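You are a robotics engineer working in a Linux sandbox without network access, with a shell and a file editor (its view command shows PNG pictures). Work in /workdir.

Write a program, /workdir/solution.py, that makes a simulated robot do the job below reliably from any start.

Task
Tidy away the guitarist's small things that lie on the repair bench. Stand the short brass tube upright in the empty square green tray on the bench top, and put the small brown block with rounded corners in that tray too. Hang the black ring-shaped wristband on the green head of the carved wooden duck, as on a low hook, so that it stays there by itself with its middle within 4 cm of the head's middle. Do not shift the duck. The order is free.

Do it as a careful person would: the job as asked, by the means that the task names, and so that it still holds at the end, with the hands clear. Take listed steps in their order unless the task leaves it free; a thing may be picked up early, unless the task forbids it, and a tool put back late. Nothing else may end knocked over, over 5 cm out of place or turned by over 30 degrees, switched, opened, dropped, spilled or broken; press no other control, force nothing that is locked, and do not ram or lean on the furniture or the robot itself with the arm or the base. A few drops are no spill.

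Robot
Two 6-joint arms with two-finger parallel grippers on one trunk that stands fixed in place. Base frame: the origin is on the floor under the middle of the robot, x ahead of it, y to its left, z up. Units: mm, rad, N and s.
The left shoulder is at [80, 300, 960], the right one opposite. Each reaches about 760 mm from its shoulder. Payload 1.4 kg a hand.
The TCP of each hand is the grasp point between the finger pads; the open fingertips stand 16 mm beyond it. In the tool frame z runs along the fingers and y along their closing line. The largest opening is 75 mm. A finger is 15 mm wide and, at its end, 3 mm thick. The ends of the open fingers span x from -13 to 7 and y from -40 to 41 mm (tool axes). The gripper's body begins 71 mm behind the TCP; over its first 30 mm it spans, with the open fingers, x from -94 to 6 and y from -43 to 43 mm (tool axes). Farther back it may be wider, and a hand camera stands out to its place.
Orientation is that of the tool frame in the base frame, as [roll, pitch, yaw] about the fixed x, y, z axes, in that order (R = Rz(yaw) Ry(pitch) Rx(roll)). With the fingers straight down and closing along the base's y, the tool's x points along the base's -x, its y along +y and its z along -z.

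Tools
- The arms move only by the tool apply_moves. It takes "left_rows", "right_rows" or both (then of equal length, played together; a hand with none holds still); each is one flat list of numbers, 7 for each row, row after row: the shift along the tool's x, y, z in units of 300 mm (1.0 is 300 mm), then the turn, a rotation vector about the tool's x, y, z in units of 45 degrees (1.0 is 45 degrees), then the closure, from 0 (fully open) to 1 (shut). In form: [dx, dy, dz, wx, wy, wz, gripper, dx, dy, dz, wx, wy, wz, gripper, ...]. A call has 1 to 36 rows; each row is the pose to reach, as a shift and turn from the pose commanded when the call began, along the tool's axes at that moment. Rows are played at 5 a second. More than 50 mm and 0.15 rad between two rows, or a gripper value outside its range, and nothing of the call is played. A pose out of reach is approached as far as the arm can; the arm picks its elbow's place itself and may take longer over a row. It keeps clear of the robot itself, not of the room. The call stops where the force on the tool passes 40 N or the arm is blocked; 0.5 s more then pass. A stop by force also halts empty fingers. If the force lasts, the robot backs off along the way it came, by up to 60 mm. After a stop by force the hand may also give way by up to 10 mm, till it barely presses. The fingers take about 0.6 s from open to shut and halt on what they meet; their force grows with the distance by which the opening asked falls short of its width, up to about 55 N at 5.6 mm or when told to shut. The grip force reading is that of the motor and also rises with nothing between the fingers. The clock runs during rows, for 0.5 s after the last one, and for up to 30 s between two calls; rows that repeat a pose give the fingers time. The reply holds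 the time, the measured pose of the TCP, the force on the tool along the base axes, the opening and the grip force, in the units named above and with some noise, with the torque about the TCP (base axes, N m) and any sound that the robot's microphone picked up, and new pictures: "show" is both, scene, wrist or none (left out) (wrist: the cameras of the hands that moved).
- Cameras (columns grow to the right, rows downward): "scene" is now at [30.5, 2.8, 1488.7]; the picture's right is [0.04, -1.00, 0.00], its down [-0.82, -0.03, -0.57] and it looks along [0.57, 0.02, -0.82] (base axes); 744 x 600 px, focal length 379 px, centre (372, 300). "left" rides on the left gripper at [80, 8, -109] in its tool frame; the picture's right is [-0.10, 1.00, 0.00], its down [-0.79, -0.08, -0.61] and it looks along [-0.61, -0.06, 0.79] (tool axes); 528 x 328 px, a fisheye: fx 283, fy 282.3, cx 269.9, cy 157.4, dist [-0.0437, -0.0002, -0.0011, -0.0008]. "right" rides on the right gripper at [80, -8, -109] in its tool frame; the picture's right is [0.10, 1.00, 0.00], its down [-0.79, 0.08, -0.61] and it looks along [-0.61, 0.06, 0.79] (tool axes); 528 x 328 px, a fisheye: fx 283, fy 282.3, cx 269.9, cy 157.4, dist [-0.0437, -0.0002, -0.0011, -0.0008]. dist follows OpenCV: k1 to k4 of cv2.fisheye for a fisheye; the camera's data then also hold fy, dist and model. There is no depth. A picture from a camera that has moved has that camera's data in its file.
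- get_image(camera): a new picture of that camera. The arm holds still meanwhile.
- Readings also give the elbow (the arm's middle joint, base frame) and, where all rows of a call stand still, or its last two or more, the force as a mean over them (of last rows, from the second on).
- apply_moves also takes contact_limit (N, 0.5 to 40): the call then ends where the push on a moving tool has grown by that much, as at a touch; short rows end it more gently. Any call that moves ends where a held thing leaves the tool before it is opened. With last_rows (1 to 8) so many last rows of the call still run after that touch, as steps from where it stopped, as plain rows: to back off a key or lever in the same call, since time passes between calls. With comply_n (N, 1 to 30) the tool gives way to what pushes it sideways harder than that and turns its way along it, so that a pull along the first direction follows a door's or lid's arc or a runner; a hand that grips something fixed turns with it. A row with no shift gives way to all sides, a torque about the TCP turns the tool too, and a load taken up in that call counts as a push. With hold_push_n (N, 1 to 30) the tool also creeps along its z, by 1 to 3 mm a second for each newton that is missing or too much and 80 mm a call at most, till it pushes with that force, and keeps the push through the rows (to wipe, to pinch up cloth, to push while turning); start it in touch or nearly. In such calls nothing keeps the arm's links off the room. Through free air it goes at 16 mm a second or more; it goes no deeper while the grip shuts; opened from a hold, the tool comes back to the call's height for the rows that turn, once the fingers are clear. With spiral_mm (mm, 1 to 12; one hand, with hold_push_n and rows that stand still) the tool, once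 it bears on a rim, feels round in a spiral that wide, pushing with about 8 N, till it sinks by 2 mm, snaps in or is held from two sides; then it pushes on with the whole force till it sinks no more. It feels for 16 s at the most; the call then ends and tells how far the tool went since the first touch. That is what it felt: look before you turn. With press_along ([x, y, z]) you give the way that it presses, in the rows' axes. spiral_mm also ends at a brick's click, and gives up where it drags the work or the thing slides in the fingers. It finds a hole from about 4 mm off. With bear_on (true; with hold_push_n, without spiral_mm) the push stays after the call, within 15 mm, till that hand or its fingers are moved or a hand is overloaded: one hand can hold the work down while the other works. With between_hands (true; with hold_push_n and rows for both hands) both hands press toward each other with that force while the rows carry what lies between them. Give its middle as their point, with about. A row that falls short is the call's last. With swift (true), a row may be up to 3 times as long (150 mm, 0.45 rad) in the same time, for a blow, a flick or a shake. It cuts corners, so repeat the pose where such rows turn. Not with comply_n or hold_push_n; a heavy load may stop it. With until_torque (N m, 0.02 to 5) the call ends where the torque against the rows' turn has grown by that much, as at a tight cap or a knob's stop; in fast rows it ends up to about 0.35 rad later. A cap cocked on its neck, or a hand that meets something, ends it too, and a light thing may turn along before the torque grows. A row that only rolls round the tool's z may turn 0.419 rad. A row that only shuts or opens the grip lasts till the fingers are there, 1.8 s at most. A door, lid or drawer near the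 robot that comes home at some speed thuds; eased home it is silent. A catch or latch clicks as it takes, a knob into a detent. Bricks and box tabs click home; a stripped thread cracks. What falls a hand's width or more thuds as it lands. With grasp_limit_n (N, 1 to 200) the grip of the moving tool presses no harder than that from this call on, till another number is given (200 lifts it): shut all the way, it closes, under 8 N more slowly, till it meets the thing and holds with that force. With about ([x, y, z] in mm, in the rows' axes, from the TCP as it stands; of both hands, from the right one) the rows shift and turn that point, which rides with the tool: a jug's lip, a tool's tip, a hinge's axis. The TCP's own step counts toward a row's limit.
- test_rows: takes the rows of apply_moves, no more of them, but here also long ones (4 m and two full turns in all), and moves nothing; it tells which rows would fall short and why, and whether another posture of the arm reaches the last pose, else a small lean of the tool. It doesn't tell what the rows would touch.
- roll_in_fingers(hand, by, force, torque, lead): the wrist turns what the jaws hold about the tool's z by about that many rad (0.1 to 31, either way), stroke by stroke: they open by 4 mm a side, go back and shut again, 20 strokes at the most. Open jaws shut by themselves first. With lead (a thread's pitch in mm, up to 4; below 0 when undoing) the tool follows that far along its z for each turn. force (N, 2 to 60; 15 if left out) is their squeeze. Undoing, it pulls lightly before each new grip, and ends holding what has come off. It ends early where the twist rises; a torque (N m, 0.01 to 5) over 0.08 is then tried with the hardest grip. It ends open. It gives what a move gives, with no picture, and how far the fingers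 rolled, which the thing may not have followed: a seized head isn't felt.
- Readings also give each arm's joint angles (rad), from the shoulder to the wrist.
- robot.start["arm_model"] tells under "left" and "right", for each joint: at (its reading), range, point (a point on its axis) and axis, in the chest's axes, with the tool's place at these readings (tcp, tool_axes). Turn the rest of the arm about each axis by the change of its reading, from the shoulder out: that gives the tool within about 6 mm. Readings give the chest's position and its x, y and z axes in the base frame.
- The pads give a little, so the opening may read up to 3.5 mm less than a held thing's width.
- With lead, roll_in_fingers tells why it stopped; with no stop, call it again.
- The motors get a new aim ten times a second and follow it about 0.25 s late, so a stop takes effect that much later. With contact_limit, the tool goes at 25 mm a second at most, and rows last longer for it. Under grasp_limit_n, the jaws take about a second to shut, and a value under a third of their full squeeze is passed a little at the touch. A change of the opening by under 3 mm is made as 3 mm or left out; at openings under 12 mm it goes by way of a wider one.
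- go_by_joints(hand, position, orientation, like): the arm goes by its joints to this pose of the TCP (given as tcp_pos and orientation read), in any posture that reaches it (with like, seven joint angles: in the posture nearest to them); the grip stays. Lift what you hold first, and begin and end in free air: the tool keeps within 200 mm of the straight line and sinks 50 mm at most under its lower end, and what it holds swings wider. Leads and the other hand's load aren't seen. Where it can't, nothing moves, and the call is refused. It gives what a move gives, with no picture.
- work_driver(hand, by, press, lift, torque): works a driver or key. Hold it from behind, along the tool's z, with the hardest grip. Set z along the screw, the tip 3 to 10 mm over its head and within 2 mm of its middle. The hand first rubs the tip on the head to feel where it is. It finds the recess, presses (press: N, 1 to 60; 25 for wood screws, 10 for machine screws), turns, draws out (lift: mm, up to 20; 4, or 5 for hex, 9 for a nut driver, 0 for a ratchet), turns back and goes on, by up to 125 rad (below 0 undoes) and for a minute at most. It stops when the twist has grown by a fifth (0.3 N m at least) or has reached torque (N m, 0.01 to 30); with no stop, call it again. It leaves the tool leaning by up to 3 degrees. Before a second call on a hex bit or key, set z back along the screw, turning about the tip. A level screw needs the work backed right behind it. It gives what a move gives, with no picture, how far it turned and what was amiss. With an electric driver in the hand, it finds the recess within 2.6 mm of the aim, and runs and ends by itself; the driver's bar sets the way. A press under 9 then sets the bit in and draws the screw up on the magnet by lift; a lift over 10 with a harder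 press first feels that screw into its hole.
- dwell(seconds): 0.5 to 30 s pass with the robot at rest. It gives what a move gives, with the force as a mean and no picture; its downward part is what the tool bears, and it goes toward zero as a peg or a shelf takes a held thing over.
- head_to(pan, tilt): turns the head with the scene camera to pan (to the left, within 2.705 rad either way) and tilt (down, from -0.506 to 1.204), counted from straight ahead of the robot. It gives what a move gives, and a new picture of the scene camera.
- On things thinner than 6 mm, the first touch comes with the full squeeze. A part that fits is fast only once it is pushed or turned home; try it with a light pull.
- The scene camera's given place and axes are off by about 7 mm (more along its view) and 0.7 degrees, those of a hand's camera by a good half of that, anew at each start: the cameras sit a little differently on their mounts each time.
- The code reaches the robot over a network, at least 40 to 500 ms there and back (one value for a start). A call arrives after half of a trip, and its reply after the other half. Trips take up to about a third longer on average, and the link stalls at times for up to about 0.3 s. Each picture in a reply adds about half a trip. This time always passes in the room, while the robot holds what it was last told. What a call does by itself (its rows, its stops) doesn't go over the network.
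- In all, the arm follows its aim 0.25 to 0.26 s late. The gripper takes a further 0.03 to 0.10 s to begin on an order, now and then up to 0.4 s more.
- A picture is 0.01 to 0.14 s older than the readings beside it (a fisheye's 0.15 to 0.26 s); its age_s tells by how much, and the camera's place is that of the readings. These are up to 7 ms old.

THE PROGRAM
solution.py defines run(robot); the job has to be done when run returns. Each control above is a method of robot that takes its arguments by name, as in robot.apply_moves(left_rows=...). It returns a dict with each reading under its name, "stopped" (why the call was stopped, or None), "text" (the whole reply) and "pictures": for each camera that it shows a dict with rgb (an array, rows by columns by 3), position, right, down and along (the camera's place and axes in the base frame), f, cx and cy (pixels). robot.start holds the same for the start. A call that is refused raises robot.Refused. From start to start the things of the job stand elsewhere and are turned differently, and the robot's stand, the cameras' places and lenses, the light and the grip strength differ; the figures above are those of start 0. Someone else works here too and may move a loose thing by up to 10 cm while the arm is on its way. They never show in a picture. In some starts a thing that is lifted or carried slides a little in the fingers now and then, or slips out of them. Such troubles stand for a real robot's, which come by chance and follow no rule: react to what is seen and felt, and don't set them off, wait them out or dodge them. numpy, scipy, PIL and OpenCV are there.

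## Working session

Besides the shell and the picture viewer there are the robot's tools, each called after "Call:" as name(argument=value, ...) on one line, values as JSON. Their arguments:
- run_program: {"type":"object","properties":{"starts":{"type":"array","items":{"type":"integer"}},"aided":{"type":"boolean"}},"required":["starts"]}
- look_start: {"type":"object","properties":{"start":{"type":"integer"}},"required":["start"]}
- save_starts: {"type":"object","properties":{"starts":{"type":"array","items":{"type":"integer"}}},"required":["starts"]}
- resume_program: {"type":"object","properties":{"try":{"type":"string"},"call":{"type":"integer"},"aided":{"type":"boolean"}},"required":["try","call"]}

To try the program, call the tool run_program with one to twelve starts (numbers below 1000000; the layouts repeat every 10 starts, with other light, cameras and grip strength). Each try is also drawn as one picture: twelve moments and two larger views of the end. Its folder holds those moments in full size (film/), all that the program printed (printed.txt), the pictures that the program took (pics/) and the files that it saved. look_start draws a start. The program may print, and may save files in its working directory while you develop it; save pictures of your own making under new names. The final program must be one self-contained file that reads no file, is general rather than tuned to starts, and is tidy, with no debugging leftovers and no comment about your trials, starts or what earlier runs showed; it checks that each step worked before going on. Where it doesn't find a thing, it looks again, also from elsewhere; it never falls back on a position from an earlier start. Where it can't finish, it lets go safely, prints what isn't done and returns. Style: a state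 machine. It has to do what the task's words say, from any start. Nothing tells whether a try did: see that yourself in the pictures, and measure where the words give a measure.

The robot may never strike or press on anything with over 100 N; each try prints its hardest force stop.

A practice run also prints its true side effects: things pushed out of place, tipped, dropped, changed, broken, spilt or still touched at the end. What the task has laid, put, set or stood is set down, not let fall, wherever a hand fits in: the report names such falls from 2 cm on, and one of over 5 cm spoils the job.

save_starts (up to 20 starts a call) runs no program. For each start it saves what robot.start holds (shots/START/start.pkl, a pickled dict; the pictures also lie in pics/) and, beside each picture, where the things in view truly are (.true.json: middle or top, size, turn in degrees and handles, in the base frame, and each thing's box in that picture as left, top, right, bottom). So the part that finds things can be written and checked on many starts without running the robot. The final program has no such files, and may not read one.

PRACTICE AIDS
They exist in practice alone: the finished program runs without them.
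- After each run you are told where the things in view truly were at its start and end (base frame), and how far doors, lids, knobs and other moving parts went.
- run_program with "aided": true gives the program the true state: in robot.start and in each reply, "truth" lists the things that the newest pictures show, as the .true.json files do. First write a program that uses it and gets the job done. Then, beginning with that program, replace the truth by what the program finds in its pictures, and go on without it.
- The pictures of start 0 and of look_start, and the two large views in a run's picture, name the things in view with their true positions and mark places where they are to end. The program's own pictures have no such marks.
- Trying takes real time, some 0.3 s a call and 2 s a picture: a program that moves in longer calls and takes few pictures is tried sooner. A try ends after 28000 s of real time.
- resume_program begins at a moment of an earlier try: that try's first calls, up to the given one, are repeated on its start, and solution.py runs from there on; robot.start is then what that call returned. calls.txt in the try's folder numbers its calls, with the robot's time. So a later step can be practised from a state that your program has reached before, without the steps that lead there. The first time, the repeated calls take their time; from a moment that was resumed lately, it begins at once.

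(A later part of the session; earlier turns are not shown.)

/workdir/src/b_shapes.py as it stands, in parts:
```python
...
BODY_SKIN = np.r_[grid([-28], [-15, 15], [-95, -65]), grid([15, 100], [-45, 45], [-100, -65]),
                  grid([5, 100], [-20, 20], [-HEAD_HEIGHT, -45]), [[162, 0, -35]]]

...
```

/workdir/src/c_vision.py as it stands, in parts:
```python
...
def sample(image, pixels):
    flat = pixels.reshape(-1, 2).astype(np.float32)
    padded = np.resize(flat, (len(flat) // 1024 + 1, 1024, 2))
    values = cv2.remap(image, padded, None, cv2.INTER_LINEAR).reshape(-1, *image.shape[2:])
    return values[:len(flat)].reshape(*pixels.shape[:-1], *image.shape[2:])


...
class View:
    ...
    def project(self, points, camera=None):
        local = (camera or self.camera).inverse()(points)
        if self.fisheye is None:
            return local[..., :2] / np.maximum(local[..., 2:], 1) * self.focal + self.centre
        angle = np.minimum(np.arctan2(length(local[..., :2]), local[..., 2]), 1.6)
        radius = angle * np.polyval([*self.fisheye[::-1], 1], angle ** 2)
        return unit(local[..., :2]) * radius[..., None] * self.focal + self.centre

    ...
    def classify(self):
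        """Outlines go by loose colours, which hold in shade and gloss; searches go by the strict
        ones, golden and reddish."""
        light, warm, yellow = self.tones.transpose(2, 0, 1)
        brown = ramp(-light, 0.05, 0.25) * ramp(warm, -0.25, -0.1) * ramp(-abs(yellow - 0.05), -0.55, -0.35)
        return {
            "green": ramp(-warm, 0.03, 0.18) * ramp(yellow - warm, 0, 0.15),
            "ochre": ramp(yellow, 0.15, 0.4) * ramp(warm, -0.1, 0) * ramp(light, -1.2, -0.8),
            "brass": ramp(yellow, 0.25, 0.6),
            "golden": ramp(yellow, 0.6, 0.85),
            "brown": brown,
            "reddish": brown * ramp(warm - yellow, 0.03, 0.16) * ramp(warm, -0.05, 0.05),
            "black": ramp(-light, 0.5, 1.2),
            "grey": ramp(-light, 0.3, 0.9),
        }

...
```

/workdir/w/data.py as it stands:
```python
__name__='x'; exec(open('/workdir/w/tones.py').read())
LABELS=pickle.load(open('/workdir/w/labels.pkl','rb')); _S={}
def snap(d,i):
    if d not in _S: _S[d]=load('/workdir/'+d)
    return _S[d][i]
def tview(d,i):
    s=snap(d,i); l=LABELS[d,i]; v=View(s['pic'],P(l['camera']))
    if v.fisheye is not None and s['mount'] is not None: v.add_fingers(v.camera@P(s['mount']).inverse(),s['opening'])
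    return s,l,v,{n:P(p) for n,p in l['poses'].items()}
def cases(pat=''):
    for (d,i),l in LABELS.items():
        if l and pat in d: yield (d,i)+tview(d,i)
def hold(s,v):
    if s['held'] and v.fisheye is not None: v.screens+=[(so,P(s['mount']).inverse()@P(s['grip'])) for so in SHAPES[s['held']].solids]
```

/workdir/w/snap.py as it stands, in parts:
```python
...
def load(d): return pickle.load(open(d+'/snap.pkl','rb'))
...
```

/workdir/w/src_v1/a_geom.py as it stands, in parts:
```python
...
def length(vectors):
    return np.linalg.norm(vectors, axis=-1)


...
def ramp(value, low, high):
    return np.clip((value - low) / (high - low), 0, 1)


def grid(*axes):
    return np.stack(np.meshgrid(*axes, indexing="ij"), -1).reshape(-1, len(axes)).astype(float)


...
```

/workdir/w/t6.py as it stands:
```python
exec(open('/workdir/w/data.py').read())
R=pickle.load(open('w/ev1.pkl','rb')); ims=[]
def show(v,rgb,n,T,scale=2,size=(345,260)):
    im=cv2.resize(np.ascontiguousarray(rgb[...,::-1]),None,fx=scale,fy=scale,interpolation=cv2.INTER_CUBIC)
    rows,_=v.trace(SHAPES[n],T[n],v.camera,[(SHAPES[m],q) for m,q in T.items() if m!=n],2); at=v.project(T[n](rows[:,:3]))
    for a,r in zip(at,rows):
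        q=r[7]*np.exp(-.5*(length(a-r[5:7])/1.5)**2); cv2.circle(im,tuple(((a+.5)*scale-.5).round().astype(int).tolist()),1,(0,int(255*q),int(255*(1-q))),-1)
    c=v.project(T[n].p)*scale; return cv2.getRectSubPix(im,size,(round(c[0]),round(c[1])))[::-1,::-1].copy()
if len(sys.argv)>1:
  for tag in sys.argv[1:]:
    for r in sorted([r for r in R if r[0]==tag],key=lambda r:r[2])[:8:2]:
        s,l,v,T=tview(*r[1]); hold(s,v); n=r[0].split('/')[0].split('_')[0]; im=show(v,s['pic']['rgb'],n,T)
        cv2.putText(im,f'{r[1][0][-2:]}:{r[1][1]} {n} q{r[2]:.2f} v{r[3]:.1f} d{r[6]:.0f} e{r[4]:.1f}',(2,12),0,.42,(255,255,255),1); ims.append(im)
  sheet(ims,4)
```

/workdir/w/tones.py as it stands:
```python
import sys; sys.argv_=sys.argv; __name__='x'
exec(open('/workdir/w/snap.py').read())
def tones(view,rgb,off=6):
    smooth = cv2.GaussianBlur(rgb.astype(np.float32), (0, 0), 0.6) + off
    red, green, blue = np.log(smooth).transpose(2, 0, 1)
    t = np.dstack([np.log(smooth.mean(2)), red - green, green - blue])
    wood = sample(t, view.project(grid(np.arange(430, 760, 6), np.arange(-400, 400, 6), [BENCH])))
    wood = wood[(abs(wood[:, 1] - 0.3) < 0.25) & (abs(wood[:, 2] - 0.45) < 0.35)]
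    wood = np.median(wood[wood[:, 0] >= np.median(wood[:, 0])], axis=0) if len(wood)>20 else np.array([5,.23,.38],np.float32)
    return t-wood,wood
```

View /workdir/w/sheet.png

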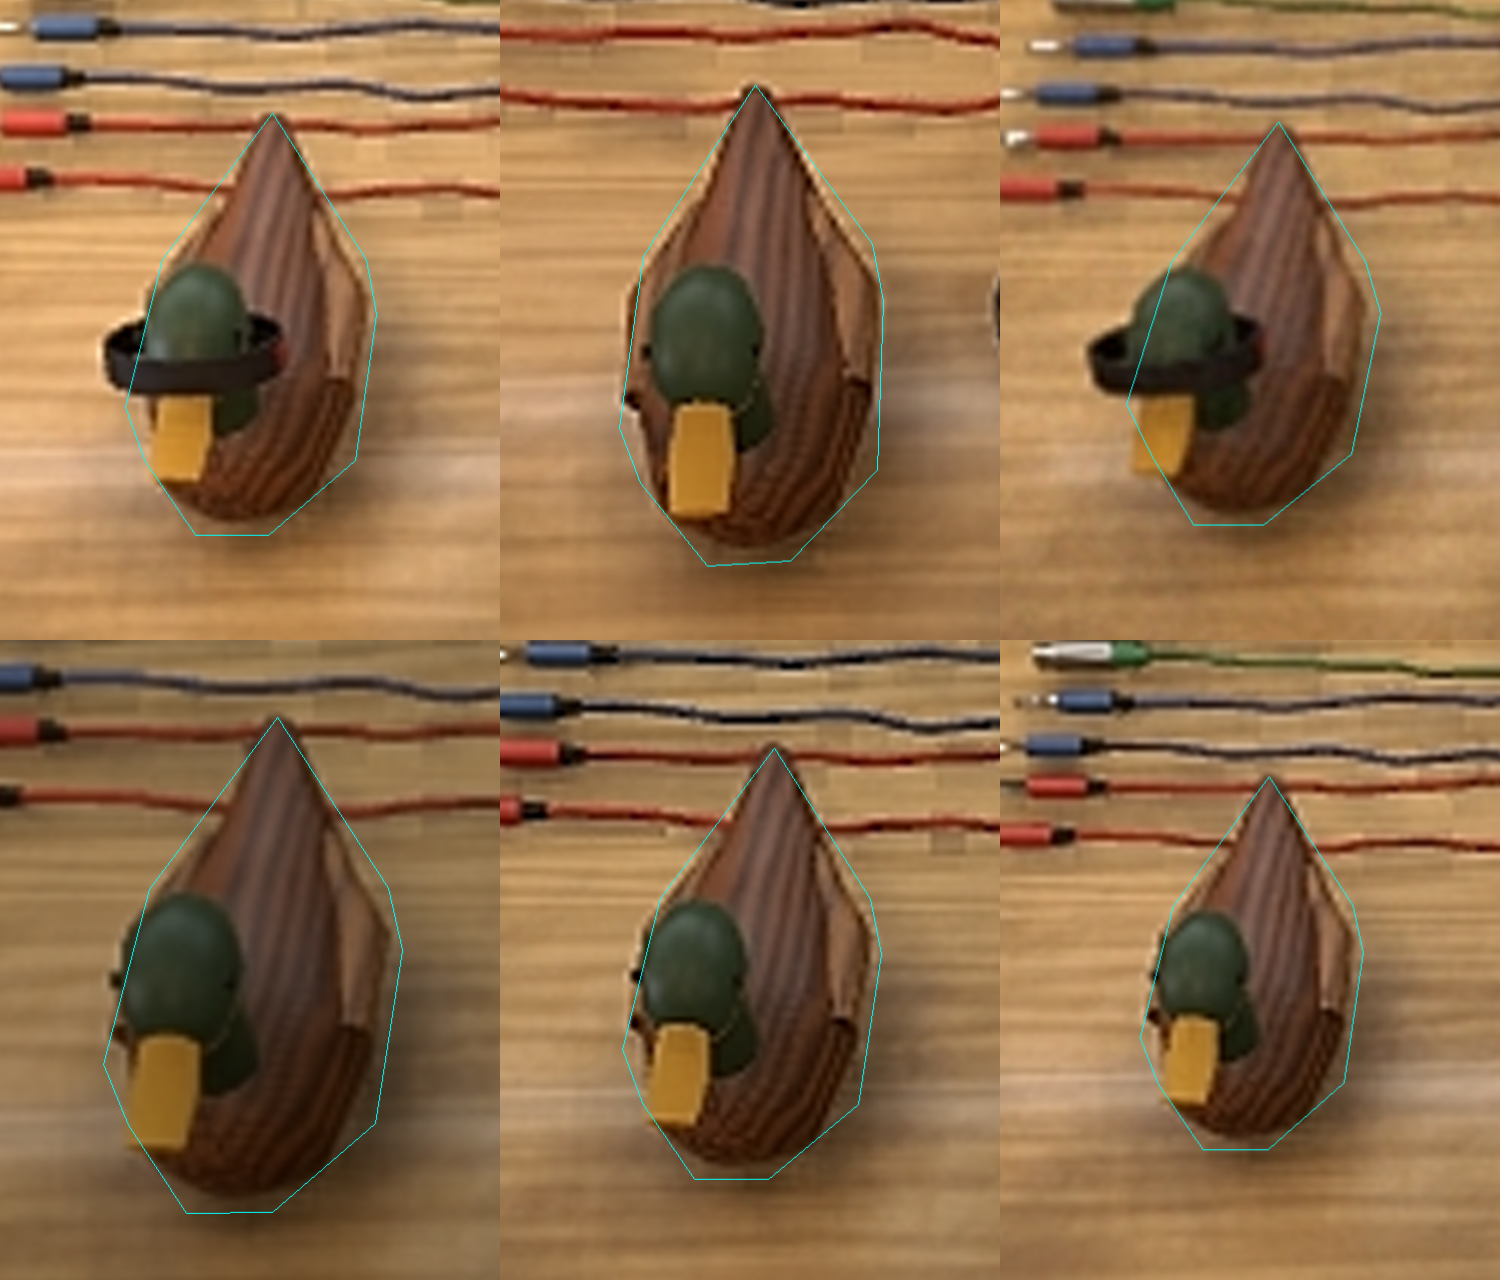

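```bash
cd /workdir && python3 - <<'E'
import re
def sub(f,a,b):
    s=open(f).read(); assert a in s,(f,a); open(f,'w').write(s.replace(a,b))
sub('src/b_shapes.py',"[[162, 0, -35]]]","grid([163], [-9, 9], [-42, -30])]")
sub('src/c_vision.py','''            "black": ramp(-light, 0.5, 1.2),''','''            "wood": ramp(-length(self.tones * [0.4, 1, 0.7]), -0.25, -0.12),
            "black": ramp(-light, 0.5, 1.2),''')
E
cat > w/t11.py <<'E'
exec(open('/workdir/w/data.py').read())
for d,i,s,l,v,T in cases():
    if v.fisheye is None and i==0:
        depths=np.arange(320,520,6)
        wood=sample(v.colours["wood"], v.project(grid(depths, np.arange(-220, 220, 5), [BENCH]))).reshape(len(depths), -1).mean(1)
        print(d[-8:],f"{T['tray'].p[0]:.0f}",''.join(str(min(9,int(w*10))) for w in wood),depths[(wood>.6).argmax()])
E
python3 w/t11.py
```

```text
1_start0 620 0000000000100000079999999898888888 422
_start20 620 0000000000000000089999999899888888 422
_start21 620 0000000000000000099999999999988887 422
_start22 620 0000000000000000078988888899988888 422
_start23 620 0000000000000000089999999999999999 422
_start24 620 0000000000000000089998888888888888 422
_start25 570 0000000009999999888877777766666566 374
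_start26 620 0000000000000000099999999888877788 422
_start27 570 0000000009999999888887777766665566 374
_start28 620 0000000000000000099999999888898888 422
_start29 620 0000000000000000089999999888888877 422
```

```bash
cd /workdir && cat w/ev2.py w/ev1.py w/label.py w/tones.py; time python3 w/ev2.py | tail -70
```

```text
# in-hand fit from the true centre (+ perturbation)
exec(open('/workdir/w/t6.py').read().split('if len(sys.argv)>1')[0])
rng=np.random.default_rng(0); ims=[]; first={}
for d,i,s,l,v,T in cases(sys.argv[1] if len(sys.argv)>1 else ''):
    n=s['held']
    if 'held_centre' not in l or n=='band': continue
    mount=P(s['mount']); tool=v.camera@mount.inverse(); g=P(s['grip'])
    k=(d,n); first.setdefault(k,g); g=Pose(l['held_centre'],first[k].R)
    oth=[(SHAPES[m],tool.inverse()@p) for m,p in T.items()]
    sp=np.array([4,1.5,4,.05,.15,.05]); vis=v.trace(SHAPES[n],g,mount,oth,2)[1].visible
    res=[]
    for k in range(3):
        st=Pose(np.array([1,0,1])*rng.normal(0,3,3),turn([0,rng.normal(0,.1),0]))@g
        _,(m,)=v.fit(mount,[(SHAPES[n],st,sp)],others=oth); W=tool@m.pose
        res.append(f'q{m.quality:.2f} e{length(m.pose.p-g.p):.1f} t{np.arccos(abs(W.R[2,2]))/DEG-l["held_tilt"]:+.0f}')
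    if n=='block' or vis<.5 or i%3==0: print(d[-2:],i,n,f'v{vis:.2f}',' | '.join(res))
    if n=='block' and vis>.2 or i%4==0 and vis>.2:
        im=show(v,s['pic']['rgb'],n,{**T,n:W},1.5,(230,230)); cv2.putText(im,f'{d[-2:]}:{i}',(2,12),0,.42,(255,255,255),1); ims.append(im)
sheet(ims[:24],6)
# tracking: quality + error from a perturbed start; quality of wrong places
exec(open('/workdir/w/data.py').read())
from multiprocessing import Pool
def one(key):
    rng=np.random.default_rng(key[1]); s,l,v,T=tview(*key); out=[]
    if v.fisheye is None and s['held']: return out
    if v.fisheye is not None and s['mount'] is None: return out
    hold(s,v); A={n:P(p).shifted(v.camera.p-s['camera_after'][0]) for n,p in s['after'].items() if n=='tray' and n not in T}
    for n,p in T.items():
        oth=[(SHAPES[m],q) for m,q in T.items() if m!=n]+[(SHAPES[m],q) for m,q in A.items()]
        m0=v.trace(SHAPES[n],p,v.camera,oth,2)[1]
        if m0.visible<.3: continue
        tag=n+('_hung' if n=='band' and p.p[2]>900 else '_tray' if n in('tube','block') and 'tray' in T and length(p.p-T['tray'].p)<60 else '')+('/scene' if v.fisheye is None else '/near' if length(p.p-v.camera.p)<270 else '/far')
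        st=p.shifted(np.r_[rng.normal(0,3,2),0]).turned(UP*rng.normal(0,.05))
        _,(m,)=v.fit(v.camera,[(SHAPES[n],st,Bench.spread(n,p,10))],others=oth)
        f=[]
        for k in range(2):
            a=rng.uniform(0,7); st=p.shifted(np.array([np.cos(a),np.sin(a),0])*rng.uniform(15,80))
            _,(w,)=v.fit(v.camera,[(SHAPES[n],st,Bench.spread(n,p,10))],others=oth)
            f.append(w.quality if length(w.pose.p-p.p)>8 and w.visible>.3 else 0)
        out.append((tag,key,m.quality,m.visible,length(m.pose.p-p.p),max(f),length(p.p-v.camera.p)))
    return out
import types; sys.modules['x']=sys.modules['__main__']
with Pool(2) as pool: R=sum(pool.map(one,[k for k,l in LABELS.items() if l and (len(sys.argv)<2 or sys.argv[1] in k[0])]),[])
pickle.dump(R,open('w/ev1.pkl','wb')); np.set_printoptions(precision=2)
for tag in sorted({r[0] for r in R}):
    X=np.array([r[2:] for r in R if r[0]==tag])
    print(f'{tag:18}{len(X):4} q',np.percentile(X[:,0],[0,3,15,50]),'err',np.percentile(X[:,2],[50,90,100]).round(1),'false',np.percentile(X[:,3],[50,90,97,100]))
# true camera + true poses for each logged look -> w/labels.pkl
__name__='x'; exec(open('/workdir/w/snap.py').read())
import os
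def label(s):
    T=truth(s['truth']); A={n:P(p) for n,p in s['after'].items()}
    tilt={NAMES[t['name']]:t['tilt'] for t in s['truth'] if t['name'] in NAMES and 'centre' in t}
    v=mkview(s,True); cam=v.camera
    held=s['held'] if v.fisheye is not None else None
    ok=[n for n in T if n in A and n!=s['held'] and length(A[n].p-T[n].p)<30]
    if not ok: return None
    w=np.array([1/length(T[n].p-cam.p)**3*(v.trace(SHAPES[n],A[n],cam,[],2)[1].visible+.01) for n in ok]); off=sum(wi*(T[n].p-A[n].p) for wi,n in zip(w,ok))/w.sum()*[1,1,0]
    cam=cam.shifted(off); names=[n for n in T if n!=s['held']]; items=[]
    for n in names:
        p=T[n]; sp=np.array([.5,.5,.3,0,0,.01])
        if n=='band' and p.p[2]>900:
            p=Pose(p.p,A[n].R if n in A and A[n].p[2]>900 else turn([0,25*DEG,0])); sp=np.array([1,1,1,.2,.2,0])
        elif n in('tube','block') and p.p[2] in (884,869): p=p.shifted([0,0,-.5])
        items.append((SHAPES[n],p,sp))
    if held: v.screens+=[(so,P(s['mount']).inverse()@P(s['grip'])) for so in SHAPES[held].solids]
    cam,ms=v.fit(cam,items,np.repeat([5,1*DEG],3))
    out=dict(camera=(cam.p,cam.R),poses={n:(m.pose.p,m.pose.R) for n,m in zip(names,ms)},q={n:(m.quality,m.visible) for n,m in zip(names,ms)})
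    if held and held in T: out['held_centre']=(cam@P(s['mount']).inverse()).inverse()(T[held].p); out['held_tilt']=tilt[held]; out['held_yaw']=T[held].R
    return out
if 1:
    L=pickle.load(open('w/labels.pkl','rb')) if os.path.exists('w/labels.pkl') and 'redo' not in sys.argv else {}
    for d in sorted(glob.glob('runs/*/snap.pkl')):
        d=os.path.dirname(d)
        if (d,0) in L: continue
        S=load(d)
        if not S or not S[0]['truth']: continue
        for i,s in enumerate(S[:37] if '011_' in d else S): L[d,i]=label(s)
    pickle.dump(L,open('w/labels.pkl','wb')); print(len(L),sum(l is None for l in L.values()))
import sys; sys.argv_=sys.argv; __name__='x'
exec(open('/workdir/w/snap.py').read())
def tones(view,rgb,off=6):
    smooth = cv2.GaussianBlur(rgb.astype(np.float32), (0, 0), 0.6) + off
    red, green, blue = np.log(smooth).transpose(2, 0, 1)
    t = np.dstack([np.log(smooth.mean(2)), red - green, green - blue])
    wood = sample(t, view.project(grid(np.arange(430, 760, 6), np.arange(-400, 400, 6), [BENCH])))
    wood = wood[(abs(wood[:, 1] - 0.3) < 0.25) & (abs(wood[:, 2] - 0.45) < 0.35)]
    wood = np.median(wood[wood[:, 0] >= np.median(wood[:, 0])], axis=0) if len(wood)>20 else np.array([5,.23,.38],np.float32)
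    return t-wood,wood
t0 6 block v0.90 q0.51 e3.3 t+1 | q0.51 e2.0 t+0 | q0.50 e3.4 t+1
t0 7 block v0.90 q0.44 e6.3 t+2 | q0.61 e0.4 t-1 | q0.60 e2.1 t-0
t0 8 block v0.42 q0.53 e3.8 t+4 | q0.55 e3.4 t+6 | q0.50 e2.5 t+4
t0 9 block v0.88 q0.58 e3.3 t+3 | q0.57 e4.5 t+3 | q0.56 e2.2 t+2
t0 10 block v0.90 q0.33 e5.5 t+13 | q0.67 e4.8 t+9 | q0.67 e4.7 t+9
t0 11 block v0.90 q0.74 e3.4 t+6 | q0.53 e3.7 t+10 | q0.73 e3.7 t+5
t0 12 block v0.42 q0.47 e3.4 t+6 | q0.41 e3.9 t+7 | q0.50 e3.1 t+1
t0 18 tube v0.68 q0.72 e2.5 t+6 | q0.72 e2.5 t+6 | q0.71 e1.1 t+0
t0 19 tube v0.15 q0.00 e7.0 t-1 | q0.43 e2.5 t+6 | q0.57 e3.6 t+5
t0 20 tube v0.14 q0.31 e1.9 t+8 | q0.00 e4.5 t+0 | q0.00 e3.8 t+0
20 5 block v0.78 q0.53 e10.2 t+12 | q0.49 e11.3 t+28 | q0.57 e9.4 t+11
20 6 block v0.76 q0.28 e4.8 t-10 | q0.27 e1.9 t-10 | q0.56 e2.0 t-3
20 7 block v0.00 q0.00 e2.7 t+1 | q0.00 e2.1 t-11 | q0.00 e5.1 t-4
20 8 block v0.00 q0.00 e5.9 t-10 | q0.00 e3.3 t-9 | q0.00 e7.2 t-9
20 9 block v0.00 q0.00 e2.1 t-9 | q0.00 e2.4 t-10 | q0.00 e5.2 t-3
20 15 tube v0.70 q0.62 e2.9 t+7 | q0.64 e1.1 t+1 | q0.63 e1.0 t+0
20 16 tube v0.39 q0.60 e2.8 t+17 | q0.61 e3.1 t+7 | q0.63 e4.7 t+5
20 17 tube v0.20 q0.53 e0.4 t+8 | q0.52 e1.2 t+3 | q0.14 e10.2 t+6
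20 18 tube v0.40 q0.57 e3.2 t+7 | q0.59 e2.3 t+17 | q0.59 e3.7 t+7
20 19 tube v0.00 q0.00 e4.2 t+3 | q0.00 e4.8 t+11 | q0.00 e3.8 t+2
21 6 tube v0.66 q0.64 e1.4 t-2 | q0.64 e1.4 t-1 | q0.21 e3.0 t+2
21 7 tube v0.23 q0.61 e2.5 t+5 | q0.53 e2.9 t-2 | q0.13 e3.9 t-3
21 8 tube v0.28 q0.54 e3.5 t+14 | q0.69 e3.1 t+5 | q0.69 e3.3 t+4
21 9 tube v0.30 q0.66 e4.2 t-2 | q0.20 e4.9 t+0 | q0.65 e2.7 t+1
21 10 tube v0.13 q0.32 e1.7 t-2 | q0.36 e2.4 t+7 | q0.33 e1.5 t-2
22 9 tube v0.13 q0.23 e5.8 t+2 | q0.22 e3.6 t+4 | q0.21 e3.6 t+3
22 12 tube v0.63 q0.55 e1.8 t-2 | q0.54 e1.8 t-1 | q0.55 e1.9 t-2
22 13 tube v0.46 q0.57 e4.2 t+3 | q0.57 e3.1 t-1 | q0.56 e4.5 t+2
22 14 tube v0.40 q0.58 e5.1 t-2 | q0.56 e1.0 t-7 | q0.56 e3.9 t-3
22 15 tube v0.30 q0.53 e1.8 t+3 | q0.54 e3.5 t-6 | q0.52 e2.0 t+6
22 18 tube v0.13 q0.19 e2.6 t+3 | q0.02 e5.1 t+6 | q0.31 e3.6 t-0
22 20 tube v0.13 q0.23 e2.8 t+1 | q0.22 e1.5 t-2 | q0.23 e4.9 t+2
22 21 tube v0.64 q0.51 e3.9 t-13 | q0.55 e0.9 t-1 | q0.55 e1.0 t-2
22 22 tube v0.28 q0.52 e0.9 t-6 | q0.51 e1.0 t-8 | q0.51 e0.6 t-10
22 24 tube v0.45 q0.51 e2.1 t-2 | q0.50 e1.9 t-3 | q0.49 e0.6 t-10
23 9 tube v0.61 q0.72 e1.7 t-0 | q0.72 e1.5 t-1 | q0.71 e1.6 t-1
23 11 tube v0.19 q0.37 e2.5 t+3 | q0.39 e1.7 t+1 | q0.41 e3.3 t+4
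23 12 tube v0.00 q0.00 e1.0 t+5 | q0.00 e4.1 t+0 | q0.00 e2.9 t+1
23 13 tube v0.00 q0.19 e3.5 t+4 | q0.00 e2.0 t+1 | q0.22 e3.1 t+1
23 24 block v0.81 q0.52 e0.5 t+3 | q0.56 e1.0 t-0 | q0.59 e3.0 t+1
23 25 block v0.85 q0.64 e2.7 t+2 | q0.65 e3.3 t+0 | q0.46 e8.8 t+4
23 26 block v0.28 q0.45 e3.6 t+4 | q0.36 e2.0 t+5 | q0.40 e1.0 t+4
23 27 block v0.00 q0.00 e6.4 t+1 | q0.01 e2.5 t+4 | q0.03 e2.1 t+8
26 5 block v0.87 q0.55 e4.2 t+10 | q0.52 e1.4 t+1 | q0.50 e3.9 t+1
26 6 block v0.89 q0.69 e4.4 t+3 | q0.35 e4.5 t-1 | q0.68 e3.3 t-3
26 7 block v0.91 q0.65 e5.9 t-4 | q0.66 e4.7 t-4 | q0.67 e1.2 t-3
26 8 block v0.38 q0.14 e1.7 t-2 | q0.15 e2.7 t+3 | q0.14 e5.5 t-3
27 9 tube v0.66 q0.61 e0.8 t+1 | q0.62 e1.2 t+1 | q0.62 e0.9 t+1
27 12 tube v0.43 q0.62 e2.6 t-3 | q0.26 e5.7 t+2 | q0.63 e2.9 t+1
28 6 tube v0.65 q0.74 e2.3 t+5 | q0.75 e1.0 t+1 | q0.75 e1.2 t+2
28 8 tube v0.20 q0.52 e3.6 t-1 | q0.08 e7.1 t+6 | q0.52 e4.1 t+6
28 9 tube v0.13 q0.00 e5.5 t+9 | q0.24 e1.3 t+1 | q0.26 e3.2 t+4
29 36 tube v0.65 q0.80 e4.6 t+0 | q0.80 e4.6 t+0 | q0.80 e4.6 t-0
29 37 tube v0.36 q0.66 e4.5 t+2 | q0.67 e4.8 t+2 | q0.67 e4.2 t+1
real	0m15.031s
user	0m14.245s
sys	0m0.798s
```

```bash
cd /workdir && time python3 w/ev1.py && python3 - <<'E'
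import pickle
R=pickle.load(open('/workdir/w/ev1.pkl','rb'))
print(len(R))
for r in R:
    if r[3]>.45 and r[2]<.3: print(r[0],r[1][0][-7:],r[1][1],'q%.2f v%.2f e%.1f d%.0f'%(r[2],r[3],r[4],r[6]))
E
```

```text
band/far            81 q [0.75 0.79 0.83 0.87] err [0.2 0.4 1.2] false [0.08 0.16 0.25 0.37]
band/near           66 q [0.65 0.74 0.8  0.86] err [0.1 0.3 0.6] false [0.06 0.13 0.16 0.3 ]
band/scene          49 q [0.53 0.55 0.61 0.66] err [0.3 0.4 0.7] false [0.06 0.09 0.13 0.24]
band_hung/far        1 q [0.8 0.8 0.8 0.8] err [0.8 0.8 0.8] false [0.7 0.7 0.7 0.7]
band_hung/near      16 q [0.34 0.36 0.47 0.51] err [0.9 2.8 6.4] false [0.12 0.33 0.44 0.48]
band_hung/scene     26 q [0.59 0.61 0.68 0.71] err [1.5 2.8 4.3] false [0.1  0.3  0.52 0.56]
block/far           17 q [0.69 0.71 0.81 0.87] err [0.2 0.7 1. ] false [0.09 0.22 0.34 0.44]
block/near         148 q [0.45 0.57 0.64 0.75] err [0.2 1.  2.8] false [0.09 0.3  0.41 0.59]
block/scene         68 q [0.79 0.79 0.81 0.87] err [0.4 0.7 0.9] false [0.09 0.23 0.28 0.34]
block_tray/far      13 q [0.43 0.44 0.46 0.64] err [0.9 1.3 1.3] false [0.   0.22 0.3  0.35]
block_tray/near      4 q [0.75 0.76 0.77 0.86] err [0.2 0.3 0.3] false [0.02 0.06 0.07 0.08]
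block_tray/scene     7 q [0.61 0.61 0.61 0.76] err [1.2 1.5 1.8] false [0.15 0.48 0.51 0.53]
duck/far            26 q [0.45 0.47 0.53 0.55] err [3.1 7.  9.2] false [0.02 0.49 0.55 0.57]
duck/near           58 q [0.34 0.37 0.44 0.63] err [0.1 2.5 7.6] false [0.02 0.19 0.22 0.42]
duck/scene          75 q [0.61 0.63 0.67 0.71] err [0.4 0.7 1. ] false [0.04 0.12 0.22 0.24]
tray/far           137 q [0.68 0.74 0.79 0.84] err [0.4 1.4 3.2] false [0.2  0.37 0.46 0.79]
tray/near          130 q [0.53 0.66 0.7  0.77] err [ 0.1  0.7 18.7] false [0.18 0.34 0.45 0.53]
tray/scene          75 q [0.84 0.85 0.88 0.91] err [0.4 0.5 0.6] false [0.19 0.28 0.44 0.52]
tube/far            50 q [0.44 0.49 0.6  0.75] err [0.9 1.7 3.1] false [0.02 0.37 0.61 0.7 ]
tube/near           69 q [0.37 0.44 0.56 0.67] err [0.1 0.5 3.3] false [0.06 0.28 0.38 0.41]
tube/scene          45 q [0.72 0.72 0.73 0.75] err [0.2 0.4 1.5] false [0.07 0.21 0.22 0.23]
tube_tray/far       66 q [0.3  0.34 0.46 0.53] err [ 1.5  5.7 13.4] false [0.08 0.47 0.6  0.69]
tube_tray/near      30 q [0.32 0.36 0.49 0.77] err [0.1 2.9 9.5] false [0.1  0.26 0.31 0.37]
tube_tray/scene     30 q [0.68 0.69 0.7  0.76] err [0.6 0.9 1. ] false [0.13 0.34 0.38 0.47]
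1287
real	0m38.983s
user	1m9.930s
sys	0m2.794s
```

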